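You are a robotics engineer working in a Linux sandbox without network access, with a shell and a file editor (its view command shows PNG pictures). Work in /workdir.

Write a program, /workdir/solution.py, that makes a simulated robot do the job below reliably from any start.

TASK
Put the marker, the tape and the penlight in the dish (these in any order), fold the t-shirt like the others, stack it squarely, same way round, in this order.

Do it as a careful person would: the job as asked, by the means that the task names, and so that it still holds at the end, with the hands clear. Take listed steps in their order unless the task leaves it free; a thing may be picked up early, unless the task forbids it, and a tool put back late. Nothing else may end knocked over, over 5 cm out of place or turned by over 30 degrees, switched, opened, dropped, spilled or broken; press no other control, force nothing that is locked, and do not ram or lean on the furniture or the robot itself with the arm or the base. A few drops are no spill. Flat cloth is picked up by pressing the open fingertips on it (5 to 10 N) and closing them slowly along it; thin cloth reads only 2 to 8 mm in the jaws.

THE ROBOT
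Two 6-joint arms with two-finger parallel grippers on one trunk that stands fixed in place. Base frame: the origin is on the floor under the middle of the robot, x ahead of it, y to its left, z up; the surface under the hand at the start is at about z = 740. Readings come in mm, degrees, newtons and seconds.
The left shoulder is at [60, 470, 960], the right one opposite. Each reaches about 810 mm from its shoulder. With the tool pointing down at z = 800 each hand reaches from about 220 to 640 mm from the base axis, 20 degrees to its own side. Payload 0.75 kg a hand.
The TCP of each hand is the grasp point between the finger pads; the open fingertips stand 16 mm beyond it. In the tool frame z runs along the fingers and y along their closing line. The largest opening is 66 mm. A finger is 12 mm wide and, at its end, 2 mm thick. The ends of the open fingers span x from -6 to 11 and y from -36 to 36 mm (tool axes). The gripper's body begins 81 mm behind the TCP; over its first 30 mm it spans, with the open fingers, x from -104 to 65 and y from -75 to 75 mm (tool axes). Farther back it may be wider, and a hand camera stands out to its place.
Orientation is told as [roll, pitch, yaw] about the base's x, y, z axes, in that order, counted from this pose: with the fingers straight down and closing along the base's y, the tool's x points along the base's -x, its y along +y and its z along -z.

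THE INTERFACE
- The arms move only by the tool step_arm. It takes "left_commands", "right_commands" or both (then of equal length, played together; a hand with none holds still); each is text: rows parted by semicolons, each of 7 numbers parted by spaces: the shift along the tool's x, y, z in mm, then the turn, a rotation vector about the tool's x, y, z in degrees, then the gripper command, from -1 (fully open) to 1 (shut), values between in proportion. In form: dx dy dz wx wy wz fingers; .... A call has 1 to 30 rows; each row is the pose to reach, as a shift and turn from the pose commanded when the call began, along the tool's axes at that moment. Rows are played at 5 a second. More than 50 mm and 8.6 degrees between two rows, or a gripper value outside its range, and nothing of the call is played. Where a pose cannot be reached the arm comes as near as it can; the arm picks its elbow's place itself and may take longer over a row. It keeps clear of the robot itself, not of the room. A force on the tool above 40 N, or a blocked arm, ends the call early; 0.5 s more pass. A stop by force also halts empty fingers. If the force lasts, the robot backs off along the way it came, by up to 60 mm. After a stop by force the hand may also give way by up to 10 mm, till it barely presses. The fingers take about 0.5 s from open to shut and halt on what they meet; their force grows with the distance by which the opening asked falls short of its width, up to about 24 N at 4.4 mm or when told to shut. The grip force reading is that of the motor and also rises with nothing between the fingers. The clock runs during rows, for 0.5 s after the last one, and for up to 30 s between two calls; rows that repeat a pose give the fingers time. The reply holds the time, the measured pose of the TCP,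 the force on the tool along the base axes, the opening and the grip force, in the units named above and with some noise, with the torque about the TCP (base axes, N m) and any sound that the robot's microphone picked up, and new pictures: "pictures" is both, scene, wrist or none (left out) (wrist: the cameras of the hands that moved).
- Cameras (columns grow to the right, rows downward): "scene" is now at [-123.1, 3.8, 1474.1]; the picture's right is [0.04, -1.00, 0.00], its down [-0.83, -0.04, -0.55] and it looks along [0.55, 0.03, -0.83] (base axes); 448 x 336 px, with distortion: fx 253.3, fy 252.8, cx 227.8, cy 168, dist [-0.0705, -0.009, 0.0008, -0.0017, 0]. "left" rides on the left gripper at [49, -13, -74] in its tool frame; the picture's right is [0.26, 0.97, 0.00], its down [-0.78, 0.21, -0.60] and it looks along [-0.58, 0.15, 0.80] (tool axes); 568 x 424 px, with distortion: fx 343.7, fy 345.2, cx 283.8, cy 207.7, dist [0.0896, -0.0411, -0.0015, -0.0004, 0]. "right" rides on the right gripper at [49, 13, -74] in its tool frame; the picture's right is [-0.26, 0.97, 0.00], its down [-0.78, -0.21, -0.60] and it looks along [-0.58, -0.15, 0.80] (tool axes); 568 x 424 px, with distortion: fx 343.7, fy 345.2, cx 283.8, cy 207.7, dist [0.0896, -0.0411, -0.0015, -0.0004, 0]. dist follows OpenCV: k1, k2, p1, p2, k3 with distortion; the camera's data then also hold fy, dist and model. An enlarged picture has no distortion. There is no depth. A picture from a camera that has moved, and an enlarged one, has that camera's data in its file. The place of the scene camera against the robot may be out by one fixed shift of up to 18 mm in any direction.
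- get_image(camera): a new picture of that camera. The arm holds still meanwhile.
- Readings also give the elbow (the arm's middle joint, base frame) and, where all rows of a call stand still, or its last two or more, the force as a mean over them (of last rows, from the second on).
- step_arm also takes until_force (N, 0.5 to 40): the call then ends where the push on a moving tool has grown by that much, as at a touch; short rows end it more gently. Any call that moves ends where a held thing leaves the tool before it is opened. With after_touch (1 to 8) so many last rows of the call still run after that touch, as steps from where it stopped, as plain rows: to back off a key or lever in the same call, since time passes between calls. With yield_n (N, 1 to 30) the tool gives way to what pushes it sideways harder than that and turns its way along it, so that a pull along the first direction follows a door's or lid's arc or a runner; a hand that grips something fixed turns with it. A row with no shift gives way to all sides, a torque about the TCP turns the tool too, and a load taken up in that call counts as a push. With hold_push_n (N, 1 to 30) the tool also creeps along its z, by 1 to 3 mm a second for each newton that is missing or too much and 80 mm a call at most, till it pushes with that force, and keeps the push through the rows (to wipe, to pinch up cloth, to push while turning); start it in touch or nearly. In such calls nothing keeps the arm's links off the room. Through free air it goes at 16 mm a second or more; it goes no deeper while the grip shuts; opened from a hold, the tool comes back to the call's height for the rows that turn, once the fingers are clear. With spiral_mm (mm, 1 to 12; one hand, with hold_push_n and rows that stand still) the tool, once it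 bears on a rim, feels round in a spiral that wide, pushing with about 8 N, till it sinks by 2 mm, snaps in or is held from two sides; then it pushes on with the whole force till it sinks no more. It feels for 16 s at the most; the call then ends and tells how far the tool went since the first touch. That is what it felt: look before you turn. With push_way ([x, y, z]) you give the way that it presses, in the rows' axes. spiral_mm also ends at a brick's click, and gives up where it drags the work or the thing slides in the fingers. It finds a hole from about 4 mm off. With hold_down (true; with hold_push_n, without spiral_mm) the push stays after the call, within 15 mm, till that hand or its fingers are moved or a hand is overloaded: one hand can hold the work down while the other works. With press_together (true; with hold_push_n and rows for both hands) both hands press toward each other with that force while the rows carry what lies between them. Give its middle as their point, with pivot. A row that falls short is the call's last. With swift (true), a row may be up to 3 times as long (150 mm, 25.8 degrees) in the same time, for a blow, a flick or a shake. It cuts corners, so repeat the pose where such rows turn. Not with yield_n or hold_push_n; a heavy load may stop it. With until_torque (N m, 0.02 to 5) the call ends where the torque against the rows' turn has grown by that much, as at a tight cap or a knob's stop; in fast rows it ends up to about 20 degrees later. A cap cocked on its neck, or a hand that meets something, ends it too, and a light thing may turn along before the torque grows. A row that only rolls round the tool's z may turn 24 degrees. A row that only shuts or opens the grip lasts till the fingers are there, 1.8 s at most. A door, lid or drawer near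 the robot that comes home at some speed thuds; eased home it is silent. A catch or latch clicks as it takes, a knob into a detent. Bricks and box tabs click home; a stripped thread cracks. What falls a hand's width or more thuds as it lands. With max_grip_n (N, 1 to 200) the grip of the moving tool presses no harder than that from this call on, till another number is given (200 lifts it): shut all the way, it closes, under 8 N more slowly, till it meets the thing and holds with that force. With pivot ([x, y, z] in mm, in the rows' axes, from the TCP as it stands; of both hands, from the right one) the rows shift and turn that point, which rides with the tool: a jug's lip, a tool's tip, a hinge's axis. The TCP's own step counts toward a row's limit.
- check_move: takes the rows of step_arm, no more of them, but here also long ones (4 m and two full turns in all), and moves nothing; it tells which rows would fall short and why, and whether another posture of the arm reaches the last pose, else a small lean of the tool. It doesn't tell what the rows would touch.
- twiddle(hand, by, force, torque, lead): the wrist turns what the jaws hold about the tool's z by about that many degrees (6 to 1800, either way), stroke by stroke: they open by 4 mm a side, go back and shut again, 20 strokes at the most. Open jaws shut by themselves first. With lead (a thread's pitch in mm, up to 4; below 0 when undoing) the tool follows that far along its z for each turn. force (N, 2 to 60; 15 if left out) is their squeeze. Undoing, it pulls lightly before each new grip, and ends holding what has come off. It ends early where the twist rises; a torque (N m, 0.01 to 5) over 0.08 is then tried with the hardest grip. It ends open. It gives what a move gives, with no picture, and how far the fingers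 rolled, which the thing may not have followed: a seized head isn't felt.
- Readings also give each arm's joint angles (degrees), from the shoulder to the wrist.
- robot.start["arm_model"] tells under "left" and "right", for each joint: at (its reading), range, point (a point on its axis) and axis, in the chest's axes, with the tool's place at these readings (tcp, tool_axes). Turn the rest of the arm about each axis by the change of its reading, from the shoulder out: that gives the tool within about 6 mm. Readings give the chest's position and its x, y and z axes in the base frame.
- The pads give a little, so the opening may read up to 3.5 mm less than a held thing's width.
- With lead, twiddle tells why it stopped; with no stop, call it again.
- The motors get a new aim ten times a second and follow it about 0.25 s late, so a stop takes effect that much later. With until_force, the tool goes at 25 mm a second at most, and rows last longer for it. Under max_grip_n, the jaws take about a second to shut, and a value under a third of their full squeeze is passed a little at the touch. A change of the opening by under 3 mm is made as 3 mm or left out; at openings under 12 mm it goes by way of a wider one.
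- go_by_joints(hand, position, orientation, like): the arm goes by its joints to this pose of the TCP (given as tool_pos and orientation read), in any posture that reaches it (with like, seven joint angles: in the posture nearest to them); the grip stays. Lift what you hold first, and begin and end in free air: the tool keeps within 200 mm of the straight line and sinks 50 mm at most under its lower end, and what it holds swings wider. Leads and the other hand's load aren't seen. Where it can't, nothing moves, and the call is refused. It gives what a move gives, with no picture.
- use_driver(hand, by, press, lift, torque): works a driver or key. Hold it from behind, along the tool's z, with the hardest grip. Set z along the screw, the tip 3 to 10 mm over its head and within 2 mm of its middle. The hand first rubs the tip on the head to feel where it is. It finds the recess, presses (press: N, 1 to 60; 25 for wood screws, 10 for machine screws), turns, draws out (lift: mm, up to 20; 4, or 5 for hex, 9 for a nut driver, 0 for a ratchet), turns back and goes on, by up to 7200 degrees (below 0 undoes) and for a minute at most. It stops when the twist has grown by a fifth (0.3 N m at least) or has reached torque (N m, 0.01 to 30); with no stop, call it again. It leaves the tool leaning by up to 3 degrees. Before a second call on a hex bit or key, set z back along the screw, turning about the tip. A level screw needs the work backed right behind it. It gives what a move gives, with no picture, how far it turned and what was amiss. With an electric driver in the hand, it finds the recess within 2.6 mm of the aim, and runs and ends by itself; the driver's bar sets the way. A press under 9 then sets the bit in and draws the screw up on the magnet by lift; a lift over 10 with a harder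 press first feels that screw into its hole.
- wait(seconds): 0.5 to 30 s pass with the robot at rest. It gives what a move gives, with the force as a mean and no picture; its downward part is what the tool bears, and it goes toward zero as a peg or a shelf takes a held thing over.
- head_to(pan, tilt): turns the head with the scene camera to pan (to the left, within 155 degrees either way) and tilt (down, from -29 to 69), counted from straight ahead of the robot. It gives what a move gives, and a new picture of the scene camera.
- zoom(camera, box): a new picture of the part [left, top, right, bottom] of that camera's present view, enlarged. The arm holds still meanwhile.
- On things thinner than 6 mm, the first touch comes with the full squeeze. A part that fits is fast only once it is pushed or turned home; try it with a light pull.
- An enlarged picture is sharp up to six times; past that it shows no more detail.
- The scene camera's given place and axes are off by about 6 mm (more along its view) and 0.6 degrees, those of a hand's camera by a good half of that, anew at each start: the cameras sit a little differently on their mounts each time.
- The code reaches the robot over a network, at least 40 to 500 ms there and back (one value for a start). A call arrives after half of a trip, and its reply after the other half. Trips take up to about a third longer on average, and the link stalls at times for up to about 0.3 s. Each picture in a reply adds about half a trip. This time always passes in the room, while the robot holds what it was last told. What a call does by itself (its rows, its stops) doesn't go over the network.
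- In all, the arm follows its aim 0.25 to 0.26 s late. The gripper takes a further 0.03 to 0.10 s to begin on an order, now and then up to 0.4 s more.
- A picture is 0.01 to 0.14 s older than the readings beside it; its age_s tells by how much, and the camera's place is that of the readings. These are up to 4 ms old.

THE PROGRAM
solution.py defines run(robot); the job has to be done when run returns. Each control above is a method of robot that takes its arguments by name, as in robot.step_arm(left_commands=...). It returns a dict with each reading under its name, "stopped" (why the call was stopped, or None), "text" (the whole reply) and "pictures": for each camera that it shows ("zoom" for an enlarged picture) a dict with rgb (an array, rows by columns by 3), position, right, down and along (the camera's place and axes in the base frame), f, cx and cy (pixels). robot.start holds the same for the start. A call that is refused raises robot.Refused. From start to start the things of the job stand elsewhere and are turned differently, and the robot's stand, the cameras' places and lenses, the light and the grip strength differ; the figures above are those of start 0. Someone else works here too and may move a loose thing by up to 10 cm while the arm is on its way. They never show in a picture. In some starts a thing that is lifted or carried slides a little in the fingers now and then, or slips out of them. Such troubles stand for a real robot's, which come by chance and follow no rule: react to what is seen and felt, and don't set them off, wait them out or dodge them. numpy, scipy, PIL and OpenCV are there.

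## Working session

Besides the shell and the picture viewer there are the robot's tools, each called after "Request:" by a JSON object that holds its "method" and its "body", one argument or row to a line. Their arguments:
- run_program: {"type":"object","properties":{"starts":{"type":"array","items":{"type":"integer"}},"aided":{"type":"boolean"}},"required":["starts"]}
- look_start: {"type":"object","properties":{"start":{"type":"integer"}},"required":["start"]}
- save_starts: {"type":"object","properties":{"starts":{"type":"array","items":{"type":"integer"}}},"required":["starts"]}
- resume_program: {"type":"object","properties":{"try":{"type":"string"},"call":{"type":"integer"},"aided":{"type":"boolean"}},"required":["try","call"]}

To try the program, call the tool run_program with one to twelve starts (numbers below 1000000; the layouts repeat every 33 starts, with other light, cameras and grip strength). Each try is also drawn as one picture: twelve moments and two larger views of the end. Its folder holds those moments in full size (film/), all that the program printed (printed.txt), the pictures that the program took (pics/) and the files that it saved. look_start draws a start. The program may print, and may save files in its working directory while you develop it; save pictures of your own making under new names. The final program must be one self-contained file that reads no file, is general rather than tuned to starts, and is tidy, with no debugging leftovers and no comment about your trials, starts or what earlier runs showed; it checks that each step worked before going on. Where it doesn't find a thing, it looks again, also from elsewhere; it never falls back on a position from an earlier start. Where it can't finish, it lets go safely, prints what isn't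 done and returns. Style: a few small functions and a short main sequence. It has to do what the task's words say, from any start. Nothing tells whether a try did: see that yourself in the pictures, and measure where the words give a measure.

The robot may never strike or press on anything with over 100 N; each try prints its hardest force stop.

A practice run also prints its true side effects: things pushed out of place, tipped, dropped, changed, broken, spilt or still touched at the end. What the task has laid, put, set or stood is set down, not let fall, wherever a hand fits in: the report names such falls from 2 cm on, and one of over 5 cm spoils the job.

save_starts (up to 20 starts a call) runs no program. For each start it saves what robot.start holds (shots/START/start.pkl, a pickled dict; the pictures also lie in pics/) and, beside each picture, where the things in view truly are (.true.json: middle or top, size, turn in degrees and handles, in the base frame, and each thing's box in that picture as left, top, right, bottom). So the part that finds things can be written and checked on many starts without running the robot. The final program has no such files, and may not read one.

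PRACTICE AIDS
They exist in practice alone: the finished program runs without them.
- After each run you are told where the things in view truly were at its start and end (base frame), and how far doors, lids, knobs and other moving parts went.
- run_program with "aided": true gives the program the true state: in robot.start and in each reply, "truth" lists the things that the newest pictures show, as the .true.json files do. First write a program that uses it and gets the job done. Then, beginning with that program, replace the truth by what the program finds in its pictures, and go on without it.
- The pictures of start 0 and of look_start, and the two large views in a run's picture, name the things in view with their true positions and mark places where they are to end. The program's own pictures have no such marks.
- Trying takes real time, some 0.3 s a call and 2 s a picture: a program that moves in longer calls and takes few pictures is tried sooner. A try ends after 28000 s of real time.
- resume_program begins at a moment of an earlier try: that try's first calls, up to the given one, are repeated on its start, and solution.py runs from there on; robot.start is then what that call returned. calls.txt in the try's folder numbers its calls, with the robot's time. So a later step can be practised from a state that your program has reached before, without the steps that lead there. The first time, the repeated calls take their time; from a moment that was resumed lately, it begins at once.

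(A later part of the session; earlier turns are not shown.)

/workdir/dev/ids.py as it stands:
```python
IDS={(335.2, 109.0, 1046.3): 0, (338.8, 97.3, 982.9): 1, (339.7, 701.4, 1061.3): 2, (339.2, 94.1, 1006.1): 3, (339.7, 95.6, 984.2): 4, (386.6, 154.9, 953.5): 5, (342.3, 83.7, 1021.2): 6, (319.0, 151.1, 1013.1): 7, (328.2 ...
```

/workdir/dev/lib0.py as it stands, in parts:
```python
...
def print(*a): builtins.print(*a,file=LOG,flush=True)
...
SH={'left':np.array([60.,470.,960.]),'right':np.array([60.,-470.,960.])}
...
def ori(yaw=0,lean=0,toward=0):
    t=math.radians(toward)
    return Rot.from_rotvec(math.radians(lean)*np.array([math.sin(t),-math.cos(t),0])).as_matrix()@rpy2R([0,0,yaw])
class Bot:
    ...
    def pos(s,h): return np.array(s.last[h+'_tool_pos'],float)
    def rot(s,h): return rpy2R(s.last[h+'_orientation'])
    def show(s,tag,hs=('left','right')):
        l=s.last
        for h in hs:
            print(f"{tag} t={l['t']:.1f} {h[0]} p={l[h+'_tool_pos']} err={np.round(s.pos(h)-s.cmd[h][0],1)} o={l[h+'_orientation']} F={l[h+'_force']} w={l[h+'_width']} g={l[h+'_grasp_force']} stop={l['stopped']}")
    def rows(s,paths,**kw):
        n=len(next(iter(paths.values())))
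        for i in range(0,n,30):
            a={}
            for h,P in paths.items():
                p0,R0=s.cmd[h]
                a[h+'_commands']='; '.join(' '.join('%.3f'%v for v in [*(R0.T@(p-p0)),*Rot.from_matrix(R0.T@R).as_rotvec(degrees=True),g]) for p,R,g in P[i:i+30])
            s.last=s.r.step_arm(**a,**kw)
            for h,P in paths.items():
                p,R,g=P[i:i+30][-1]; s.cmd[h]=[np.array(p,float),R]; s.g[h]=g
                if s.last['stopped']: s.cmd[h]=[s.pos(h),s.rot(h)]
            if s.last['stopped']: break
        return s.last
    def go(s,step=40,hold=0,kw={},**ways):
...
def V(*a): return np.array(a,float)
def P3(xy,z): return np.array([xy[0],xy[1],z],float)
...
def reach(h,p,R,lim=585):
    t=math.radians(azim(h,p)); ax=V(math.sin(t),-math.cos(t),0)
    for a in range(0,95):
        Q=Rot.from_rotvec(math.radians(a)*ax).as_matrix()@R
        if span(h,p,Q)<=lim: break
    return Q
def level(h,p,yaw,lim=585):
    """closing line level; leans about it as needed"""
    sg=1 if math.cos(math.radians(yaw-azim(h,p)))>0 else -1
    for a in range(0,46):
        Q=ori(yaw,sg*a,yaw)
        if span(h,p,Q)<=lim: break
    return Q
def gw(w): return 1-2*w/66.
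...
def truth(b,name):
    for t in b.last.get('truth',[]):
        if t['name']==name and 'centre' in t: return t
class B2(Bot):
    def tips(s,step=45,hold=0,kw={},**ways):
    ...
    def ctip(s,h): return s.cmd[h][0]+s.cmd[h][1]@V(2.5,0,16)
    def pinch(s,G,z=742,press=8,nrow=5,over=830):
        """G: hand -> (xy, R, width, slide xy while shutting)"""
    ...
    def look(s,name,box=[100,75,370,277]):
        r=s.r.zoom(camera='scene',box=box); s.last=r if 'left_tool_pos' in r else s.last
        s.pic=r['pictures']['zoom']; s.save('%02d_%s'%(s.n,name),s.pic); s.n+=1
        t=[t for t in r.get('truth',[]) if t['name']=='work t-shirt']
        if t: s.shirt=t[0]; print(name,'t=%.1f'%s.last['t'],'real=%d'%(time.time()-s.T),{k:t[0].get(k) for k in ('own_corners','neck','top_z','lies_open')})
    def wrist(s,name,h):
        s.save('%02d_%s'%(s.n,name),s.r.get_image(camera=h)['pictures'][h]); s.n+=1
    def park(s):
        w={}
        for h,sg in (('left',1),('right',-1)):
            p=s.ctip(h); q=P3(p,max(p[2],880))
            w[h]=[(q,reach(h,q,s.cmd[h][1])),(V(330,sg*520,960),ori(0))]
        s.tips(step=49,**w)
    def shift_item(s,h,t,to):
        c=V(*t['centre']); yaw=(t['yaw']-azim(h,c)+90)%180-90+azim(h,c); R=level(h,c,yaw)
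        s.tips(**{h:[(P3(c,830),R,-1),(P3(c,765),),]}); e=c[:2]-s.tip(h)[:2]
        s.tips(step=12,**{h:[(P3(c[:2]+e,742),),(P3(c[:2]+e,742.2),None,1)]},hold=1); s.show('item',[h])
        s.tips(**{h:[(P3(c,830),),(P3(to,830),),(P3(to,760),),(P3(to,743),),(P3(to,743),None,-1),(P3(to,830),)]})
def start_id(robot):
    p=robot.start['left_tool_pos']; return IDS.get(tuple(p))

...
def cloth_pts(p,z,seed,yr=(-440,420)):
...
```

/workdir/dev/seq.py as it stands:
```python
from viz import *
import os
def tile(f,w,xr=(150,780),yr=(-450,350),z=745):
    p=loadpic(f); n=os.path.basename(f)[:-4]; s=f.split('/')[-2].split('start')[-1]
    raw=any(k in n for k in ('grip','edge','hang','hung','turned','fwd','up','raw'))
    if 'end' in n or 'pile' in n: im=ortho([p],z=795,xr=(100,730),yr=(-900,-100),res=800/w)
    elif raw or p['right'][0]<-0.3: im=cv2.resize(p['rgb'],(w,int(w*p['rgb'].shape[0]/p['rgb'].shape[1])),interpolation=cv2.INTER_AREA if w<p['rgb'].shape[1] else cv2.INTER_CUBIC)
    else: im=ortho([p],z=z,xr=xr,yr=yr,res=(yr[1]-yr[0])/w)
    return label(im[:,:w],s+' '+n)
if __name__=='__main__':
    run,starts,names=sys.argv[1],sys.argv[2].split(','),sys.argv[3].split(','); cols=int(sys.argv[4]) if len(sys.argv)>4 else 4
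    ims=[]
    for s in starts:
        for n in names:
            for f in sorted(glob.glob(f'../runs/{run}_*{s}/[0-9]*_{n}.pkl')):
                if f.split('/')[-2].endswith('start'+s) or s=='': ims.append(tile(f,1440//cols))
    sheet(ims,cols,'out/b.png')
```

```bash
cd /workdir; head -3 runs/008_start0/log.txt; awk '{s=$0; if (s ~ /[Aa]ll .*reach|every row|can be reached/) print $1,$2,$3,$4,$5,"OK"; else print substr(s,1,150)}' runs/008_start0/log.txt | head -120
```

```text
left 120 0 0 185 left hand would fall short: row 2 (row 2: the arm would meet the robot's body; short by 74.0 mm and 0.0 degrees; no clear posture reaches the last pose from here; it does
left 120 0 0 200 left hand would fall short: row 2 (row 2: the arm would meet the robot's body; short by 27.0 mm and 0.0 degrees; no clear posture reaches the last pose from here; it does
left 120 0 0 215 left hand would fall short: row 2 (row 2: the arm would meet the robot's body; short by 4.0 mm and 0.0 degrees; no clear posture reaches the last pose from here; it does 
left 120 0 0 185 OK
left 120 0 0 200 OK
left 120 0 0 215 OK
left 120 0 0 230 OK
left 120 0 0 245 OK
left 120 0 -15 185 OK
left 120 0 -15 200 OK
left 120 0 -15 215 OK
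left 120 0 -15 230 OK
left 120 0 -15 245 OK
left 120 0 -25 185 OK
left 120 0 -25 200 OK
left 120 0 -25 215 OK
left 120 0 -25 230 OK
left 120 0 -25 245 OK
left 120 0 -35 185 OK
left 120 0 -35 200 OK
left 120 0 -35 215 OK
left 120 0 -35 230 OK
left 120 0 -35 245 OK
left 120 90 0 185 OK
left 120 90 0 200 OK
left 120 90 0 215 OK
left 120 90 0 230 OK
left 120 90 0 245 OK
left 120 -90 0 185 OK
left 120 -90 0 200 OK
left 120 -90 0 215 OK
left 120 -90 0 230 OK
left 120 -90 0 245 OK
right -240 0 0 185 OK
right -240 0 0 200 OK
right -240 0 0 215 OK
right -240 0 0 230 OK
right -240 0 0 245 OK
right -240 0 -15 185 OK
right -240 0 -15 200 OK
right -240 0 -15 215 OK
right -240 0 -15 230 OK
right -240 0 -15 245 OK
right -240 0 -25 185 OK
right -240 0 -25 200 OK
right -240 0 -25 215 OK
right -240 0 -25 230 OK
right -240 0 -25 245 OK
right -240 0 -35 185 OK
right -240 0 -35 200 OK
right -240 0 -35 215 OK
right -240 0 -35 230 OK
right -240 0 -35 245 OK
right -240 90 0 185 OK
right -240 90 0 200 OK
right -240 90 0 215 OK
right -240 90 0 230 OK
right -240 90 0 245 OK
right -240 -90 0 185 OK
right -240 -90 0 200 OK
right -240 -90 0 215 OK
right -240 -90 0 230 OK
right -240 -90 0 245 OK
pile -400 0 0 200 OK
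pile -400 0 0 225 OK
pile -400 0 0 250 OK
pile -400 0 -25 200 OK
pile -400 0 -25 225 OK
pile -400 0 -25 250 OK
pile -400 -90 0 200 OK
pile -400 -90 0 225 OK
pile -400 -90 0 250 OK
pile -400 90 0 200 OK
pile -400 90 0 225 OK
pile -400 90 0 250 OK
pile -470 0 0 200 OK
pile -470 0 0 225 OK
pile -470 0 0 250 OK
pile -470 0 -25 200 OK
pile -470 0 -25 225 OK
pile -470 0 -25 250 OK
pile -470 -90 0 200 OK
pile -470 -90 0 225 OK
pile -470 -90 0 250 OK
pile -470 90 0 200 OK
pile -470 90 0 225 OK
pile -470 90 0 250 OK
pile -586 0 0 200 OK
pile -586 0 0 225 OK
pile -586 0 0 250 OK
pile -586 0 -25 200 OK
pile -586 0 -25 225 OK
pile -586 0 -25 250 OK
pile -586 -90 0 200 OK
pile -586 -90 0 225 OK
pile -586 -90 0 250 OK
pile -586 90 0 200 OK
pile -586 90 0 225 OK
pile -586 90 0 250 OK
pile -710 0 0 200 OK
pile -710 0 0 225 OK
pile -710 0 0 250 OK
pile -710 0 -25 200 OK
pile -710 0 -25 225 OK
pile -710 0 -25 250 OK
pile -710 -90 0 200 OK
pile -710 -90 0 225 OK
pile -710 -90 0 250 OK
pile -710 90 0 200 OK
pile -710 90 0 225 OK
pile -710 90 0 250 OK
```

```bash
cd /workdir; sed -n 5p runs/008_start0/log.txt; python3 - <<'EOF'
import re,collections
d=collections.OrderedDict()
for l in open('runs/008_start0/log.txt'):
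    a=l.split(); m=re.search(r'row \d: (.*?); short by ([\d.]+) mm',l)
    d.setdefault(' '.join(a[:4]),[]).append(a[4]+':'+(m.group(2)+('b' if 'body' in m.group(1) else '('+m.group(1)[:25]+')') if m else 'ok'))
for k,v in d.items(): print(k,*v)
EOF
```

```text
left 120 0 0 245 every row is in reach
left 120 0 0 185:74.0b 200:27.0b 215:4.0b 230:ok 245:ok
left 120 0 -15 185:ok 200:ok 215:ok 230:ok 245:ok
left 120 0 -25 185:ok 200:ok 215:ok 230:ok 245:ok
left 120 0 -35 185:ok 200:ok 215:ok 230:ok 245:ok
left 120 90 0 185:90.0b 200:90.0b 215:74.0b 230:41.0b 245:ok
left 120 -90 0 185:90.0b 200:90.0b 215:75.0b 230:41.0b 245:ok
right -240 0 0 185:74.0b 200:27.0b 215:5.0b 230:ok 245:ok
right -240 0 -15 185:ok 200:ok 215:ok 230:ok 245:ok
right -240 0 -25 185:ok 200:ok 215:ok 230:ok 245:ok
right -240 0 -35 185:ok 200:ok 215:ok 230:ok 245:ok
right -240 90 0 185:92.0b 200:91.0b 215:76.0b 230:44.0b 245:ok
right -240 -90 0 185:92.0b 200:91.0b 215:76.0b 230:42.0b 245:ok
pile -400 0 0 200:ok 225:ok 250:ok
pile -400 0 -25 200:ok 225:ok 250:ok
pile -400 -90 0 200:72.0b 225:17.0b 250:ok
pile -400 90 0 200:69.0b 225:12.0b 250:ok
pile -470 0 0 200:34.0b 225:ok 250:ok
pile -470 0 -25 200:ok 225:ok 250:ok
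pile -470 -90 0 200:92.0b 225:36.0b 250:ok
pile -470 90 0 200:92.0b 225:35.0b 250:ok
pile -586 0 0 200:ok 225:ok 250:ok
pile -586 0 -25 200:ok 225:ok 250:ok
pile -586 -90 0 200:54.0b 225:15.0b 250:ok
pile -586 90 0 200:54.0b 225:16.0b 250:ok
pile -710 0 0 200:ok 225:ok 250:ok
pile -710 0 -25 200:ok 225:ok 250:ok
pile -710 -90 0 200:ok 225:ok 250:ok
pile -710 90 0 200:ok 225:ok 250:ok
```

```bash
cd /workdir; python3 - <<'EOF'
s=open('dev/lib0.py').read()
s=s.replace("""                if s.last['stopped']: s.cmd[h]=[s.pos(h),s.rot(h)]
            if s.last['stopped']: break""","""                if s.last['stopped']: s.cmd[h]=[s.pos(h),s.rot(h)]
            if s.last['stopped']: print('STOP',s.last['t'],s.last['stopped']); break""")
s=s.replace("""s.tips(**{h:[(P3(c,830),),(P3(to,830),),(P3(to,760),),(P3(to,743),),(P3(to,743),None,-1),(P3(to,830),)]})""",
"""s.tips(**{h:[(P3(c,830),),(P3(to,830),level(h,P3(to,760),yaw)),(P3(to,760),),(P3(to,741),)]}); s.go(**{h:(None,None,-1)},hold=2); s.tips(**{h:(P3(to,830),)})""")
open('dev/lib0.py','w').write(s)
EOF
cat > dev/e5.py <<'EOF'
SG={'left':1,'right':-1}
def catenary(L,H,mu=.8):
    Lt=np.arange(20,L); a=mu*Lt; sh=np.sqrt(H*H+2*a*H); k=np.argmin(abs(Lt+sh-L))
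    return Lt[k]+a[k]*np.arcsinh(sh[k]/a[k])
def run(robot):
    b=B2(robot); b.T=time.time(); sid=start_id(robot)
    flow,par,H={0:('A',80,340),1:('A',160,400),5:('A',240,460),6:('C',160,400),8:('C',260,370),9:('D','mid',400),10:('D','walk',430),
                11:('B','mid',400),15:('B','walk',400),17:('B','mid',370),21:('A',120,370),23:('B','walk',430)}[sid]
    b.last=robot.head_to(pan=0,tilt=50)
    b.park(); b.look('init')
    mk,tp=truth(b,'marker'),truth(b,'tape')
    b.shift_item('right',tp,V(650,-580)); b.shift_item('right',mk,V(660,-690))
    hl,hr=V(181,175),V(252,-292); e=(hl-hr)/np.linalg.norm(hl-hr); n=V(e[1],-e[0]); c=(hl+hr)/2
    hw=180
    b.pinch({h:(c+SG[h]*hw*e+14*n,ori(8,-18,8),36,V(0,0)) for h in SH},nrow=1,over=860)
    yc=-62; O=575; hw=176
    xh=O-catenary(716,H)
    def way(pts): return {h:[(V(x,yc+SG[h]*hw,z),ori(0,l,0)) for x,z,l in pts] for h in SH}
    b.tips(**way([(250,830,-18),(240,960,-10),(xh,740+H,0)]),step=40); b.show('up'); b.look('up')
    b.tips(**way([(195,1095,0),(330,1010,0),(440,890,10),(500,800,20),(O-58,762,20)]),step=40); b.show('over'); b.look('over')
    def release(hs,out,w=34):
        b.go(hold=1,**{h:(None,None,gw(w)) for h in hs})
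        b.tips(**{h:[(b.ctip(h)+V(*(out*12),25),),(b.ctip(h)+V(*(out*15),80),)] for h in hs})
    release(SH,V(1,0))
    b.park(); b.look('half')
    def frame():
        oc=np.array(b.shirt['own_corners'])[:,:2]; N=V(*b.shirt['neck'][:2])
        v=oc[2]-oc[3]; v/=np.linalg.norm(v); u=V(v[1],-v[0]); return N+20*u,u,v
    O,u,v=frame(); ang=math.degrees(math.atan2(u[1],u[0])); print('O',O,ang)
    def S(d,w): return O-d*u+w*v
    def away(h):
        q=V(380,SG[h]*400,900); b.tips(step=49,**{h:(q,ori(0))})
    def arc(p0,p1,hgt,z0,z1,n=8):
        return [P3((p0+p1)/2+(p0-p1)/2*math.cos(a),z0+(z1-z0)*a/math.pi+hgt*math.sin(a)) for a in np.linspace(0,math.pi,n+1)[1:]]
    def cuff(h):
        sg=SG[h]; q=S(210,sg*303)
        b.pinch({h:(q,level(h,P3(q,758),ang),36,V(0,0))},nrow=1); return q
    def flap(h,wf=146):
        sg=SG[h]; q=cuff(h)
        b.tips(step=35,**{h:[(p,reach(h,p,ori(ang))) for p in arc(q,S(210,sg*(2*wf-303)),100,748,768)]}); b.show('laid',[h])
        release([h],-sg*v); away(h)
    def edge(h,q,out,lean=0,W=50):
        '''q on the edge; out: outward normal'''
        yaw=math.degrees(math.atan2(out[1],out[0]))+90; yaw=(yaw+90)%180-90
        p=q-out*(W/2-10); R=ori(yaw,lean,math.degrees(math.atan2(-out[1],-out[0])))
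        if p[0]<235: R=Rot.from_euler('y',18,degrees=True).as_matrix()@R
        b.pinch({h:(p,R,W,V(0,0))},nrow=1,over=850); return p,R
    PL,PR,PF,PN=-443,-729,568,196
    def pilelook(name):
        b.last=robot.head_to(pan=-35,tilt=50); b.look(name,[110,70,370,265])
    def outline(x):
        pts=cloth_pts(b.pic,750,None,yr=(-425,420)); m=abs(pts[:,0]-x)<25; return pts[m,1].min(),pts[m,1].max()
    def calib():
        pts=cloth_pts(b.pic,743,None); top=pts[pts[:,0]>pts[:,0].max()-20]
        off=O-V(pts[:,0].max(),(top[:,1].min()+top[:,1].max())/2); print('off',off); return off
    off=calib()
    def page(q,hgt):
        p,R=edge('right',q,V(0,1),lean=20); b.wrist('edge','right')
        P=arc(p,V(p[0],PR+28),hgt,748,800,10); ways=[(x,ori(0,20-40*(i+1)/10,-90)) for i,x in enumerate(P)]
        b.tips(step=35,right=ways[:5]); pilelook('rawmid')
        b.tips(step=35,right=ways[5:]); b.look('rawlaid',[110,70,370,265]); release(['right'],V(0,-1))
    def middrag(q,to,R=None):
        p,R=edge('right',q,V(0,-1)); ways=[(P3(p,755),)]
        if to<PL: ways+=[(V(p[0],PL+70,765),),(V(p[0],PL+20,795),),(V(p[0],to+28,795),)]
        else: ways+=[(V(p[0],to+60,755),),(V(p[0],to+20,785),)]
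        b.tips(step=25,right=ways); b.show('dragged',['right']); release(['right'],V(0,-1))
    def walk(y0):
        for k,(x,ya,yb) in enumerate(((PF-75,y0,PL-110),(PN+45,None,PL-230),(PF-75,PL-110,PR),(PN+45,PL-230,PR))):
            if ya is None:
                b.tips(right=(V(330,-560,960),ori(0))); b.look('w%d'%k); ya=outline(x)[0]+off[1]; print('near corner',ya)
            onpile=ya<PL; yaw=0; p=V(x,ya+15); R=ori(0,-18 if x<260 else 0,0)
            b.pinch({'right':(p,R,50,V(0,0))},nrow=1,over=860,z=781 if onpile else 742)
            b.tips(step=25,right=[(P3(p+V(0,-5),795),),(V(x,yb+28,795),)]); release(['right'],V(0,-1))
    xm=O[0]-195
    if flow=='A':
        flap('left'); b.look('flap')
        q=cuff('right'); dy=-293-O[1]
        b.tips(step=25,right=[(P3(q+V(0,-20),790),),(P3(q+V(0,dy/2),800),),(P3(q+V(PF-O[0],dy+15),795),)]); release(['right'],V(0,-1))
        b.tips(right=(V(330,-700,960),ori(0))); b.look('dragged',[130,75,400,277])
        page(V(PF-190,outline(PF-190)[1]+off[1]),par)
    if flow in 'CD':
        flap('right'); flap('left'); b.look('flap')
        q=V(xm,outline(xm)[0]+off[1])
        if par=='mid': middrag(q,PR)
        else:
            middrag(q,PL-10 if flow=='C' and 0 else PL+1)
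            b.tips(right=(V(330,-700,960),ori(0))); b.look('dragged',[130,75,400,277])
            if flow=='C': page(V(PF-190,outline(PF-190)[1]+off[1]),par)
            else: walk(PL+5)
    if flow=='B':
        flap('right'); b.look('flap')
        G={}
        for h,x in (('left',250),('right',O[0]-85)):
            y=outline(x)[0]+off[1]+20; q=V(x,y)
            G[h]=(q,level(h,P3(q,758),-90),40,V(0,0)) if h=='left' else (q+V(0,-5),ori(0),50,V(0,0))
        b.pinch(G,nrow=1,over=850); b.look('rawgrip')
        y0=G['left'][0][1]
        def way2(pts): return {h:[(V(G[h][0][0]+(5 if h=='right' else -5),y,z),reach(h,V(G[h][0][0],y,z),ori(-90) if h=='left' else ori(0),590)) for y,z in pts] for h in SH}
        yh=-225
        b.tips(step=30,**way2([(y0+20,800),(y0+50,900),(y0,980),(yh-40,990)])); b.show('hung'); b.look('rawhung')
        b.tips(step=30,**way2([(yh+20,990),(yh+130,920),(yh+210,830),(yh+262,775)])); b.show('laid'); b.look('rawlaid')
        release(SH,V(0,1)); b.park(); b.look('flipped')
        q=V(xm,outline(xm)[0]+off[1])
        if par=='mid': middrag(q,PR)
        else:
            middrag(q,PL+1); b.tips(right=(V(330,-700,960),ori(0))); b.look('dragged',[130,75,400,277]); walk(PL+5)
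    b.tips(right=[(P3(b.ctip('right'),900),),(V(330,-200,1000),ori(0))]); pilelook('end')
EOF
cat dev/lib0.py dev/ids.py dev/e5.py > solution.py; python3 -c "import ast;ast.parse(open('solution.py').read())"; rm -f log.txt
```

```text
(no output)
```

```bash
cd /workdir; sed -i 's/(440,890,10),(500,800,20),(O-58,762,20)/(440,890,0),(500,800,0),(O-58,762,0)/' dev/e5.py; cat dev/lib0.py dev/ids.py dev/e5.py > solution.py
```

```text
(no output)
```

Request:
{"method": "run_program", "body": {
  "starts": [0,1,5,6,8,9,10,11,15,17,21,23],
  "aided": true
}}

```text
start 0: the program ran to its end; ended at 100 s after 54 calls; force stops 0; side effects: none; picture: runs/009_start0/film.png
truly, at the start (base frame, mm): marker middle [273.0, -326.0, 751.0], turned -13.0 degrees; dish top [314.0, 303.0, 744.0], turned -106.0 degrees; tape middle [431.0, -345.0, 753.0], turned -73.0 degrees; penlight middle [623.0, 333.0, 749.0], turned 114.0 degrees; work t-shirt middle [490.0, -58.0, 750.0], its own corners (two of the hem, then the upper outer ends) [[252.0, -292.0, 742.0], [181.0, 175.0, 750.0], [569.0, 280.0, 747.0], [679.0, -398.0, 744.0]], the middle of its top edge [723.0, -59.0, 742.0], 73% lying open; dish middle [314.0, 303.0, 755.0], turned -106.0 degrees
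truly, at the end (base frame, mm): marker middle [662.0, -681.0, 751.0], turned -9.0 degrees; dish top [275.0, -202.0, 752.0], turned -84.0 degrees; tape middle [650.0, -578.0, 753.0], turned -69.0 degrees; penlight middle [623.0, 333.0, 749.0], turned 114.0 degrees; work t-shirt middle [358.0, -243.0, 752.0], its own corners (two of the hem, then the upper outer ends) [[504.0, -396.0, 748.0], [457.0, 0.0, 770.0], [331.0, 94.0, 745.0], [348.0, -494.0, 780.0]], the middle of its top edge [491.0, -239.0, 742.0], 52% lying open; dish middle [275.0, -202.0, 763.0], turned -84.0 degrees

start 1: the program ran to its end; ended at 102 s after 54 calls; force stops 0; side effects: finds tape was dropped, not set down; tape was let fall 5 cm into its place; picture: runs/009_start1/film.png
truly, at the start (base frame, mm): marker middle [333.0, -344.0, 751.0], turned 27.0 degrees; dish top [308.0, 309.0, 744.0], turned -91.0 degrees; tape middle [462.0, -349.0, 753.0], turned -96.0 degrees; penlight middle [543.0, 386.0, 749.0], turned -2.0 degrees; work t-shirt middle [490.0, -58.0, 750.0], its own corners (two of the hem, then the upper outer ends) [[252.0, -292.0, 742.0], [181.0, 175.0, 750.0], [569.0, 280.0, 747.0], [679.0, -398.0, 744.0]], the middle of its top edge [723.0, -59.0, 742.0], 73% lying open; dish middle [308.0, 309.0, 755.0], turned -91.0 degrees
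truly, at the end (base frame, mm): marker middle [333.0, -344.0, 751.0], turned 27.0 degrees; dish top [310.0, 294.0, 744.0], turned -91.0 degrees; tape middle [676.0, -629.0, 766.0], turned 176.0 degrees; penlight middle [543.0, 386.0, 749.0], turned -2.0 degrees; work t-shirt middle [347.0, 21.0, 750.0], its own corners (two of the hem, then the upper outer ends) [[169.0, 95.0, 691.0], [471.0, 144.0, 760.0], [413.0, 277.0, 742.0], [461.0, -313.0, 746.0]], the middle of its top edge [554.0, 41.0, 742.0], 51% lying open; dish middle [310.0, 294.0, 755.0], turned -91.0 degrees; folded t-shirt middle [382.0, -586.0, 769.0], turned -89.0 degrees; folded t-shirt middle [400.0, -593.0, 749.0], turned -91.0 degrees

start 5: the program ran to its end; ended at 96 s after 54 calls; force stops 0; side effects: none; picture: runs/009_start5/film.png
truly, at the start (base frame, mm): marker middle [279.0, -356.0, 751.0], turned 4.0 degrees; dish top [315.0, 272.0, 744.0], turned -83.0 degrees; tape middle [470.0, -362.0, 753.0], turned -109.0 degrees; penlight middle [568.0, 382.0, 749.0], turned -2.0 degrees; work t-shirt middle [490.0, -58.0, 750.0], its own corners (two of the hem, then the upper outer ends) [[252.0, -292.0, 742.0], [181.0, 175.0, 750.0], [569.0, 280.0, 747.0], [679.0, -398.0, 744.0]], the middle of its top edge [723.0, -59.0, 742.0], 73% lying open; dish middle [315.0, 272.0, 755.0], turned -83.0 degrees
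truly, at the end (base frame, mm): marker middle [279.0, -356.0, 751.0], turned 4.0 degrees; dish top [357.0, -43.0, 751.0], turned -82.0 degrees; tape middle [630.0, -543.0, 766.0], turned -50.0 degrees; penlight middle [568.0, 382.0, 749.0], turned -2.0 degrees; work t-shirt middle [333.0, 47.0, 754.0], its own corners (two of the hem, then the upper outer ends) [[177.0, 218.0, 727.0], [518.0, 156.0, 763.0], [335.0, 88.0, 799.0], [367.0, -278.0, 745.0]], the middle of its top edge [532.0, 51.0, 742.0], 43% lying open; folded t-shirt middle [382.0, -586.0, 769.0], turned -89.0 degrees; folded t-shirt middle [400.0, -593.0, 749.0], turned -91.0 degrees

start 6: the program ran to its end; ended at 105 s after 61 calls; force stops 0; side effects: finds tape was dropped, not set down; tape was let fall 7 cm into its place; picture: runs/009_start6/film.png
truly, at the start (base frame, mm): marker middle [342.0, -344.0, 751.0], turned 10.0 degrees; dish top [311.0, 273.0, 744.0], turned -85.0 degrees; tape middle [479.0, -344.0, 753.0], turned -97.0 degrees; penlight middle [440.0, 259.0, 749.0], turned -96.0 degrees; work t-shirt middle [490.0, -58.0, 750.0], its own corners (two of the hem, then the upper outer ends) [[252.0, -292.0, 742.0], [181.0, 175.0, 750.0], [569.0, 280.0, 747.0], [679.0, -398.0, 744.0]], the middle of its top edge [723.0, -59.0, 742.0], 73% lying open; dish middle [311.0, 273.0, 755.0], turned -85.0 degrees
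truly, at the end (base frame, mm): marker middle [342.0, -344.0, 751.0], turned 10.0 degrees; dish top [311.0, 284.0, 744.0], turned -84.0 degrees; tape middle [631.0, -681.0, 753.0], turned 113.0 degrees; penlight middle [440.0, 259.0, 749.0], turned -96.0 degrees; work t-shirt middle [338.0, 28.0, 750.0], its own corners (two of the hem, then the upper outer ends) [[168.0, 93.0, 688.0], [492.0, 123.0, 752.0], [374.0, 354.0, 750.0], [451.0, -312.0, 745.0]], the middle of its top edge [543.0, 43.0, 742.0], 55% lying open; dish middle [311.0, 284.0, 755.0], turned -84.0 degrees; folded t-shirt middle [382.0, -586.0, 769.0], turned -89.0 degrees; folded t-shirt middle [400.0, -593.0, 749.0], turned -91.0 degrees

start 8: the program ran to its end; ended at 115 s after 61 calls; force stops 0; side effects: none; picture: runs/009_start8/film.png
truly, at the start (base frame, mm): marker middle [296.0, -342.0, 751.0], turned -32.0 degrees; dish top [356.0, 277.0, 744.0], turned -100.0 degrees; tape middle [476.0, -343.0, 753.0], turned -84.0 degrees; penlight middle [559.0, 372.0, 749.0], turned -119.0 degrees; work t-shirt middle [490.0, -58.0, 750.0], its own corners (two of the hem, then the upper outer ends) [[252.0, -292.0, 742.0], [181.0, 175.0, 750.0], [569.0, 280.0, 747.0], [679.0, -398.0, 744.0]], the middle of its top edge [723.0, -59.0, 742.0], 73% lying open; dish middle [356.0, 277.0, 755.0], turned -100.0 degrees
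truly, at the end (base frame, mm): marker middle [659.0, -684.0, 751.0], turned -29.0 degrees; dish top [356.0, 287.0, 744.0], turned -101.0 degrees; tape middle [652.0, -579.0, 753.0], turned -82.0 degrees; penlight middle [559.0, 372.0, 749.0], turned -119.0 degrees; work t-shirt middle [319.0, -252.0, 749.0], its own corners (two of the hem, then the upper outer ends) [[507.0, -386.0, 747.0], [404.0, -66.0, 752.0], [324.0, -35.0, 753.0], [288.0, -380.0, 782.0]], the middle of its top edge [436.0, -270.0, 742.0], 40% lying open; dish middle [356.0, 287.0, 755.0], turned -101.0 degrees

start 9: the program ran to its end; ended at 108 s after 48 calls; force stops 0; side effects: none; picture: runs/009_start9/film.png
truly, at the start (base frame, mm): marker middle [306.0, -332.0, 751.0], turned -23.0 degrees; dish top [313.0, 294.0, 744.0], turned -98.0 degrees; tape middle [469.0, -342.0, 753.0], turned -92.0 degrees; penlight middle [603.0, 339.0, 749.0], turned 177.0 degrees; work t-shirt middle [490.0, -58.0, 750.0], its own corners (two of the hem, then the upper outer ends) [[252.0, -292.0, 742.0], [181.0, 175.0, 750.0], [569.0, 280.0, 747.0], [679.0, -398.0, 744.0]], the middle of its top edge [723.0, -59.0, 742.0], 73% lying open; dish middle [313.0, 294.0, 755.0], turned -98.0 degrees
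truly, at the end (base frame, mm): marker middle [306.0, -332.0, 751.0], turned -23.0 degrees; dish top [316.0, 287.0, 744.0], turned -98.0 degrees; tape middle [648.0, -610.0, 753.0], turned -96.0 degrees; penlight middle [603.0, 339.0, 749.0], turned 177.0 degrees; work t-shirt middle [341.0, 24.0, 749.0], its own corners (two of the hem, then the upper outer ends) [[147.0, 63.0, 688.0], [475.0, 132.0, 757.0], [409.0, 334.0, 773.0], [458.0, -317.0, 746.0]], the middle of its top edge [553.0, 36.0, 742.0], 55% lying open; dish middle [316.0, 287.0, 755.0], turned -98.0 degrees

start 10: the program ran to its end; ended at 132 s after 76 calls; force stops 6, the hardest at 57 N; side effects: none; picture: runs/009_start10/film.png
truly, at the start (base frame, mm): marker middle [321.0, -360.0, 751.0], turned -7.0 degrees; dish top [308.0, 309.0, 744.0], turned -90.0 degrees; tape middle [455.0, -359.0, 753.0], turned -78.0 degrees; penlight middle [507.0, 360.0, 749.0], turned 9.0 degrees; work t-shirt middle [490.0, -58.0, 750.0], its own corners (two of the hem, then the upper outer ends) [[252.0, -292.0, 742.0], [181.0, 175.0, 750.0], [569.0, 280.0, 747.0], [679.0, -398.0, 744.0]], the middle of its top edge [723.0, -59.0, 742.0], 73% lying open; dish middle [308.0, 309.0, 755.0], turned -90.0 degrees; folded t-shirt middle [382.0, -586.0, 769.0], turned -89.0 degrees; folded t-shirt middle [400.0, -593.0, 749.0], turned -91.0 degrees
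truly, at the end (base frame, mm): marker middle [658.0, -694.0, 751.0], turned -9.0 degrees; dish top [314.0, 297.0, 744.0], turned -91.0 degrees; tape middle [648.0, -579.0, 753.0], turned -76.0 degrees; penlight middle [507.0, 360.0, 749.0], turned 9.0 degrees; work t-shirt middle [337.0, -75.0, 746.0], its own corners (two of the hem, then the upper outer ends) [[474.0, -225.0, 751.0], [489.0, 107.0, 761.0], [393.0, 225.0, 753.0], [275.0, -404.0, 752.0]], the middle of its top edge [453.0, -106.0, 742.0], 55% lying open; dish middle [314.0, 297.0, 755.0], turned -91.0 degrees; folded t-shirt middle [385.0, -542.0, 769.0], turned -85.0 degrees; folded t-shirt middle [397.0, -542.0, 749.0], turned -90.0 degrees

start 11: the program ran to its end; ended at 113 s after 53 calls; force stops 0; side effects: crew tee is still touched; finds tape was dropped, not set down; tape was let fall 5 cm into its place; picture: runs/009_start11/film.png
truly, at the start (base frame, mm): marker middle [270.0, -320.0, 751.0], turned 10.0 degrees; dish top [323.0, 278.0, 744.0], turned -99.0 degrees; tape middle [450.0, -333.0, 753.0], turned -97.0 degrees; penlight middle [519.0, 427.0, 749.0], turned 70.0 degrees; work t-shirt middle [490.0, -58.0, 750.0], its own corners (two of the hem, then the upper outer ends) [[252.0, -292.0, 742.0], [181.0, 175.0, 750.0], [569.0, 280.0, 747.0], [679.0, -398.0, 744.0]], the middle of its top edge [723.0, -59.0, 742.0], 73% lying open; dish middle [323.0, 278.0, 755.0], turned -99.0 degrees
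truly, at the end (base frame, mm): marker middle [270.0, -320.0, 751.0], turned 10.0 degrees; dish top [323.0, 278.0, 744.0], turned -99.0 degrees; tape middle [585.0, -584.0, 769.0], turned -87.0 degrees; penlight middle [519.0, 427.0, 749.0], turned 70.0 degrees; work t-shirt middle [287.0, -84.0, 762.0], its own corners (two of the hem, then the upper outer ends) [[151.0, -211.0, 740.0], [416.0, -31.0, 755.0], [315.0, 187.0, 745.0], [201.0, -206.0, 773.0]], the middle of its top edge [482.0, -136.0, 742.0], 33% lying open; dish middle [323.0, 278.0, 755.0], turned -99.0 degrees

start 15: the program ran to its end; ended at 176 s after 81 calls; force stops 0; side effects: finds tape was dropped, not set down; tape was let fall 6 cm into its place; picture: runs/009_start15/film.png
truly, at the start (base frame, mm): marker middle [311.0, -334.0, 751.0], turned -27.0 degrees; dish top [296.0, 277.0, 744.0], turned -100.0 degrees; tape middle [497.0, -358.0, 753.0], turned -96.0 degrees; penlight middle [509.0, 339.0, 749.0], turned -90.0 degrees; work t-shirt middle [490.0, -58.0, 750.0], its own corners (two of the hem, then the upper outer ends) [[252.0, -292.0, 742.0], [181.0, 175.0, 750.0], [569.0, 280.0, 747.0], [679.0, -398.0, 744.0]], the middle of its top edge [723.0, -59.0, 742.0], 73% lying open; dish middle [296.0, 277.0, 755.0], turned -100.0 degrees
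truly, at the end (base frame, mm): marker middle [311.0, -334.0, 751.0], turned -27.0 degrees; dish top [296.0, 277.0, 744.0], turned -100.0 degrees; tape middle [637.0, -621.0, 753.0], turned -98.0 degrees; penlight middle [509.0, 339.0, 749.0], turned -90.0 degrees; work t-shirt middle [346.0, 17.0, 749.0], its own corners (two of the hem, then the upper outer ends) [[168.0, 87.0, 683.0], [484.0, 128.0, 758.0], [417.0, 289.0, 741.0], [453.0, -322.0, 746.0]], the middle of its top edge [557.0, 29.0, 742.0], 53% lying open; dish middle [296.0, 277.0, 755.0], turned -100.0 degrees

start 17: the program ran to its end; ended at 100 s after 53 calls; force stops 0; side effects: none; picture: runs/009_start17/film.png
truly, at the start (base frame, mm): marker middle [270.0, -336.0, 751.0], turned -25.0 degrees; dish top [301.0, 266.0, 744.0], turned -88.0 degrees; tape middle [424.0, -368.0, 753.0], turned -92.0 degrees; penlight middle [484.0, 359.0, 749.0], turned 162.0 degrees; work t-shirt middle [490.0, -58.0, 750.0], its own corners (two of the hem, then the upper outer ends) [[252.0, -292.0, 742.0], [181.0, 175.0, 750.0], [569.0, 280.0, 747.0], [679.0, -398.0, 744.0]], the middle of its top edge [723.0, -59.0, 742.0], 73% lying open; dish middle [301.0, 266.0, 755.0], turned -88.0 degrees
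truly, at the end (base frame, mm): marker middle [270.0, -336.0, 751.0], turned -25.0 degrees; dish top [301.0, 266.0, 744.0], turned -88.0 degrees; tape middle [647.0, -599.0, 753.0], turned -96.0 degrees; penlight middle [484.0, 359.0, 749.0], turned 162.0 degrees; work t-shirt middle [346.0, 32.0, 751.0], its own corners (two of the hem, then the upper outer ends) [[164.0, 149.0, 705.0], [506.0, 158.0, 768.0], [355.0, 314.0, 747.0], [415.0, -315.0, 745.0]], the middle of its top edge [536.0, 31.0, 742.0], 50% lying open; dish middle [301.0, 266.0, 755.0], turned -88.0 degrees

start 21: the program ran to its end; ended at 96 s after 54 calls; force stops 0; side effects: finds tape was dropped, not set down; tape was let fall 6 cm into its place; picture: runs/009_start21/film.png
truly, at the start (base frame, mm): marker middle [312.0, -365.0, 751.0], turned 13.0 degrees; dish top [324.0, 351.0, 744.0], turned -91.0 degrees; tape middle [426.0, -337.0, 753.0], turned -95.0 degrees; penlight middle [521.0, 339.0, 749.0], turned 162.0 degrees; work t-shirt middle [490.0, -58.0, 750.0], its own corners (two of the hem, then the upper outer ends) [[252.0, -292.0, 742.0], [181.0, 175.0, 750.0], [569.0, 280.0, 747.0], [679.0, -398.0, 744.0]], the middle of its top edge [723.0, -59.0, 742.0], 73% lying open; dish middle [324.0, 351.0, 755.0], turned -91.0 degrees
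truly, at the end (base frame, mm): marker middle [312.0, -365.0, 751.0], turned 13.0 degrees; dish top [324.0, 363.0, 744.0], turned -91.0 degrees; tape middle [666.0, -717.0, 753.0], turned 168.0 degrees; penlight middle [521.0, 339.0, 749.0], turned 162.0 degrees; work t-shirt middle [353.0, 22.0, 748.0], its own corners (two of the hem, then the upper outer ends) [[165.0, 97.0, 673.0], [505.0, 145.0, 762.0], [435.0, 287.0, 746.0], [458.0, -323.0, 745.0]], the middle of its top edge [547.0, 32.0, 742.0], 53% lying open; dish middle [324.0, 363.0, 755.0], turned -91.0 degrees; folded t-shirt middle [382.0, -586.0, 769.0], turned -89.0 degrees; folded t-shirt middle [400.0, -593.0, 749.0], turned -91.0 degrees

start 23: the program ran to its end; ended at 140 s after 81 calls; force stops 1, the hardest at 40 N; side effects: crew tee is still touched; finds tape was dropped, not set down; tape was let fall 6 cm into its place; picture: runs/009_start23/film.png
truly, at the start (base frame, mm): marker middle [297.0, -334.0, 751.0], turned -24.0 degrees; dish top [292.0, 337.0, 744.0], turned -87.0 degrees; tape middle [429.0, -359.0, 753.0], turned -105.0 degrees; penlight middle [433.0, 276.0, 749.0], turned -62.0 degrees; work t-shirt middle [490.0, -58.0, 750.0], its own corners (two of the hem, then the upper outer ends) [[252.0, -292.0, 742.0], [181.0, 175.0, 750.0], [569.0, 280.0, 747.0], [679.0, -398.0, 744.0]], the middle of its top edge [723.0, -59.0, 742.0], 73% lying open; dish middle [292.0, 337.0, 755.0], turned -87.0 degrees; folded t-shirt middle [382.0, -586.0, 769.0], turned -89.0 degrees; folded t-shirt middle [400.0, -593.0, 749.0], turned -91.0 degrees
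truly, at the end (base frame, mm): dish top [292.0, 337.0, 744.0], turned -87.0 degrees; tape middle [612.0, -537.0, 753.0], turned -88.0 degrees; penlight middle [433.0, 276.0, 749.0], turned -62.0 degrees; work t-shirt middle [248.0, -458.0, 759.0], its own corners (two of the hem, then the upper outer ends) [[165.0, -464.0, 590.0], [379.0, -277.0, 744.0], [174.0, -189.0, 691.0], [299.0, -519.0, 788.0]], the middle of its top edge [431.0, -394.0, 770.0], 32% lying open; dish middle [292.0, 337.0, 755.0], turned -87.0 degrees; folded t-shirt middle [378.0, -560.0, 769.0], turned -94.0 degrees
```

```bash
cd /workdir; for s in 1 21 9; do echo == $s; head -9 runs/009_start$s/log.txt | cut -c1-260; done; echo == 0; cut -c1-230 runs/009_start0/log.txt; cd dev; python3 seq.py 009 0,8,10 up,over,half,flap 4
```

```text
== 1
init t=4.2 real=8 {'own_corners': [[252.0, -292.0, 742.0], [181.0, 175.0, 750.0], [569.0, 280.0, 747.0], [679.0, -398.0, 744.0]], 'neck': [723.0, -59.0, 742.0], 'top_z': 784.0, 'lies_open': 0.73}
item t=10.6 r p=[462.7, -344.5, 760.8] err=[1.4 5.6 2.6] o=[-0.1, -0.8, 84.1] F=[0.7, 0.0, 4.9] w=51.8 g=33.5 stop=None
item t=21.6 r p=[335.4, -342.9, 820.1] err=[-8.8  8.7 61.9] o=[1.8, -1.1, 27.4] F=[-2.8, -1.0, 0.0] w=0.0 g=25.6 stop=None
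down t=34.2 l p=[211.8, 119.9, 759.4] err=[ 5.1 -5.   7.3] o=[-0.9, 17.4, 8.0] F=[1.0, -0.1, 10.7] w=35.4 g=0.4 stop=None
down t=34.2 r p=[263.3, -232.1, 818.5] err=[-9.3  7.7 66.4] o=[2.0, 17.1, 9.2] F=[0.6, 0.6, 3.7] w=35.9 g=0.0 stop=None
shut t=35.6 l p=[211.4, 119.4, 758.9] err=[ 4.7 -5.5  7.5] o=[-1.2, 17.6, 7.8] F=[0.5, -0.2, 10.7] w=5.9 g=4.4 stop=None
shut t=35.6 r p=[261.0, -234.6, 819.5] err=[-11.6   5.2  59.4] o=[1.7, 18.1, 9.3] F=[2.2, 2.9, -4.5] w=0.0 g=25.8 stop=None
up t=39.0 l p=[95.4, 114.7, 1152.1] err=[ 0.4  0.7 -3.9] o=[0.3, -0.5, 0.1] F=[-0.8, 5.3, -5.6] w=1.9 g=32.7 stop=None
up t=39.0 r p=[83.0, -247.9, 1215.2] err=[-12.   -9.9  59.2] o=[1.8, -0.5, 0.4] F=[-0.1, -3.2, -6.9] w=0.0 g=25.9 stop=None
== 21
init t=3.6 real=6 {'own_corners': [[252.0, -292.0, 742.0], [181.0, 175.0, 750.0], [569.0, 280.0, 747.0], [679.0, -398.0, 744.0]], 'neck': [723.0, -59.0, 742.0], 'top_z': 784.0, 'lies_open': 0.73}
item t=9.7 r p=[426.4, -333.4, 761.5] err=[4.3 4.  3.3] o=[-0.3, -0.8, 85.2] F=[0.8, -0.1, 3.3] w=51.3 g=33.1 stop=None
item t=20.5 r p=[315.0, -362.1, 826.3] err=[-5.6  2.  68.1] o=[0.7, -0.8, 13.2] F=[-0.3, -0.3, 3.1] w=0.0 g=23.5 stop=None
down t=32.5 l p=[212.7, 121.1, 760.1] err=[ 5.8 -4.2  8. ] o=[-0.8, 17.4, 8.2] F=[2.1, 0.7, 14.4] w=35.0 g=0.7 stop=None
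down t=32.5 r p=[263.1, -231.9, 824.1] err=[-4.6  4.  72. ] o=[0.8, 16.8, 8.6] F=[1.6, 1.9, 4.2] w=35.7 g=0.1 stop=None
shut t=34.3 l p=[212.5, 120.7, 760.1] err=[ 5.6 -4.6  8. ] o=[-0.9, 17.5, 7.9] F=[-1.4, 1.3, 11.4] w=7.2 g=5.3 stop=None
shut t=34.3 r p=[260.3, -234.0, 824.7] err=[-7.4  1.9 64.6] o=[0.4, 17.7, 8.7] F=[3.6, 3.4, -3.9] w=0.0 g=26.1 stop=None
up t=37.5 l p=[65.8, 112.6, 1114.7] err=[  0.4  -1.4 -11.3] o=[1.1, -0.5, -0.3] F=[0.6, -1.9, -4.3] w=2.3 g=31.4 stop=None
up t=37.5 r p=[54.9, -245.8, 1189.0] err=[-10.5  -7.8  63. ] o=[0.2, -0.6, 0.3] F=[0.7, -4.8, -5.8] w=0.0 g=25.5 stop=None
== 9
init t=4.5 real=9 {'own_corners': [[252.0, -292.0, 742.0], [181.0, 175.0, 750.0], [569.0, 280.0, 747.0], [679.0, -398.0, 744.0]], 'neck': [723.0, -59.0, 742.0], 'top_z': 784.0, 'lies_open': 0.73}
item t=11.4 r p=[470.4, -338.2, 762.0] err=[2.9 5.3 3.8] o=[-0.2, -0.7, 88.0] F=[4.3, 0.9, 6.6] w=51.6 g=25.9 stop=None
item t=24.2 r p=[308.3, -333.8, 802.9] err=[-1.1  3.  44.7] o=[1.0, -0.2, -23.1] F=[1.1, 1.3, 2.9] w=0.0 g=20.0 stop=None
down t=37.6 l p=[211.7, 120.8, 758.5] err=[ 2.6 -3.8  6.4] o=[-0.8, 17.8, 7.7] F=[1.8, -1.2, 5.5] w=35.4 g=0.2 stop=None
down t=37.6 r p=[262.9, -234.2, 798.8] err=[-1.8  3.9 46.7] o=[0.7, 17.3, 8.4] F=[0.5, 1.0, 4.5] w=35.7 g=0.2 stop=None
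shut t=39.1 l p=[211.9, 120.6, 757.6] err=[ 2.8 -4.   7.1] o=[-1.0, 17.8, 8.0] F=[-3.4, 5.1, 10.5] w=2.7 g=5.4 stop=None
shut t=39.1 r p=[259.8, -237.4, 799.8] err=[-4.9  0.7 39.7] o=[0.0, 18.3, 8.3] F=[6.2, 6.0, -3.7] w=0.0 g=20.3 stop=None
up t=42.6 l p=[94.7, 115.3, 1154.5] err=[-0.3  1.3 -1.5] o=[0.2, -0.3, -0.2] F=[0.2, 3.4, -6.5] w=2.7 g=4.7 stop=None
up t=42.6 r p=[89.3, -243.4, 1196.1] err=[-5.7 -5.4 40.1] o=[0.4, -0.4, 0.5] F=[-0.4, -4.5, -6.5] w=0.0 g=20.5 stop=None
== 0
init t=3.9 real=7 {'own_corners': [[252.0, -292.0, 742.0], [181.0, 175.0, 750.0], [569.0, 280.0, 747.0], [679.0, -398.0, 744.0]], 'neck': [723.0, -59.0, 742.0], 'top_z': 784.0, 'lies_open': 0.73}
item t=10.2 r p=[431.3, -340.4, 762.2] err=[3.8 4.9 4. ] o=[-0.8, -0.5, 106.9] F=[5.1, 1.6, 7.6] w=52.0 g=23.7 stop=None
item t=22.2 r p=[274.7, -325.8, 762.2] err=[4.2 4.8 4. ] o=[0.9, -0.4, -12.8] F=[0.7, 1.2, 5.5] w=16.6 g=24.7 stop=None
down t=34.4 l p=[210.8, 122.1, 758.4] err=[ 3.6 -4.6  6.3] o=[-0.9, 17.4, 7.9] F=[2.2, -2.7, 4.1] w=35.6 g=0.0 stop=None
down t=34.4 r p=[266.1, -232.0, 759.1] err=[5.5 3.7 7. ] o=[0.5, 17.1, 8.0] F=[2.2, -1.6, 12.8] w=35.8 g=0.0 stop=None
shut t=36.1 l p=[210.2, 120.3, 757.7] err=[ 3.  -6.4  7.3] o=[-1.4, 17.6, 7.9] F=[0.9, -1.9, 7.1] w=3.8 g=23.8 stop=None
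shut t=36.1 r p=[266.4, -230.4, 758.8] err=[5.8 5.3 7.7] o=[1.0, 17.0, 8.0] F=[-1.6, -1.7, 16.6] w=4.0 g=17.3 stop=None
up t=39.4 l p=[38.9, 113.0, 1087.2] err=[ 0.1 -1.  -8.8] o=[1.0, -0.5, -0.2] F=[0.3, -1.2, -5.1] w=3.6 g=24.3 stop=None
up t=39.4 r p=[38.5, -239.3, 1090.2] err=[-0.3 -1.3 -5.8] o=[-0.6, -0.5, 0.2] F=[-0.6, 1.1, -3.9] w=4.0 g=17.1 stop=None
up t=39.4 real=252 {'own_corners': [[23.0, -236.0, 1044.0], [23.0, 137.0, 1051.0], [397.0, 248.0, 769.0], [363.0, -417.0, 745.0]], 'neck': [499.0, -80.0, 742.0], 'top_z': 1089.0, 'lies_open': 0.68}
over t=43.9 l p=[516.3, 112.8, 780.3] err=[-3.2 -1.2  2.3] o=[-0.1, 0.4, -0.2] F=[-14.0, 9.7, 2.8] w=3.6 g=23.9 stop=None
over t=43.9 r p=[515.8, -235.8, 779.0] err=[-3.7  2.2  1. ] o=[0.2, 0.4, 0.3] F=[-9.4, -3.7, 3.3] w=4.0 g=16.4 stop=None
over t=43.9 real=389 {'own_corners': [[487.0, -240.0, 748.0], [502.0, 143.0, 766.0], [397.0, 247.0, 769.0], [363.0, -417.0, 745.0]], 'neck': [498.0, -80.0, 742.0], 'top_z': 780.0, 'lies_open': 0.51}
half t=49.5 real=457 {'own_corners': [[486.0, -241.0, 748.0], [503.0, 156.0, 770.0], [397.0, 246.0, 769.0], [363.0, -417.0, 745.0]], 'neck': [498.0, -80.0, 742.0], 'top_z': 776.0, 'lies_open': 0.53}
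O [517.97375327 -81.02429504] -2.9356734464211725
off [-56.02624673 -21.02429504]
down t=53.8 l p=[326.9, 230.5, 760.1] err=[ 3.4 -5.6  9.1] o=[-0.9, -0.6, -2.6] F=[-0.6, -0.2, 18.1] w=37.2 g=1.2 stop=None
shut t=55.0 l p=[327.1, 229.4, 759.8] err=[ 3.6 -6.7  7.7] o=[-0.9, -0.8, -4.6] F=[2.0, -2.4, 12.0] w=4.2 g=24.4 stop=None
laid t=58.8 l p=[313.6, -80.8, 789.7] err=[ 4.1 -0.9  5.7] o=[-5.4, -3.1, -2.7] F=[1.0, -3.1, 1.1] w=2.4 g=24.0 stop=None
flap t=64.8 real=564 {'own_corners': [[486.0, -241.0, 748.0], [503.0, 156.0, 770.0], [388.0, 261.0, 755.0], [363.0, -417.0, 745.0]], 'neck': [498.0, -80.0, 742.0], 'top_z': 775.0, 'lies_open': 0.53}
down t=69.0 r p=[297.2, -371.1, 758.2] err=[5.9 6.7 7.2] o=[1.0, -0.8, -2.8] F=[-1.1, 0.8, 23.6] w=34.8 g=1.9 stop=None
shut t=70.4 r p=[299.1, -371.1, 758.1] err=[7.8 6.7 7.9] o=[1.3, -1.4, -2.8] F=[0.3, 0.7, 25.9] w=3.0 g=23.9 stop=None
dragged t=77.3 real=691 {'own_corners': [[504.0, -396.0, 748.0], [457.0, 0.0, 770.0], [331.0, 94.0, 745.0], [348.0, -494.0, 780.0]], 'neck': [491.0, -239.0, 742.0], 'top_z': 800.0, 'lies_open': 0.52}
down t=82.6 r p=[377.8, -26.8, 874.5] err=[ -5.4 -75.2 115.2] o=[-17.9, -0.3, 0.1] F=[-4.0, -5.4, 1.5] w=49.0 g=0.0 stop=None
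shut t=83.9 r p=[376.5, -28.7, 873.0] err=[ -6.7 -77.1 105.7] o=[-18.5, 0.2, 0.0] F=[3.7, 6.9, -0.8] w=0.0 g=18.2 stop=None
rawmid t=89.2 real=715 {'own_corners': [[504.0, -396.0, 748.0], [457.0, 0.0, 770.0], [331.0, 94.0, 745.0], [348.0, -494.0, 780.0]], 'neck': [491.0, -239.0, 742.0], 'top_z': 800.0, 'lies_open': 0.52}
rawlaid t=92.7 real=722 {'own_corners': [[504.0, -396.0, 748.0], [457.0, 0.0, 770.0], [331.0, 94.0, 745.0], [348.0, -494.0, 780.0]], 'neck': [491.0, -239.0, 742.0], 'top_z': 800.0, 'lies_open': 0.52}
end t=99.8 real=734 {'own_corners': [[504.0, -396.0, 748.0], [457.0, 0.0, 770.0], [331.0, 94.0, 745.0], [348.0, -494.0, 780.0]], 'neck': [491.0, -239.0, 742.0], 'top_z': 800.0, 'lies_open': 0.52}
```

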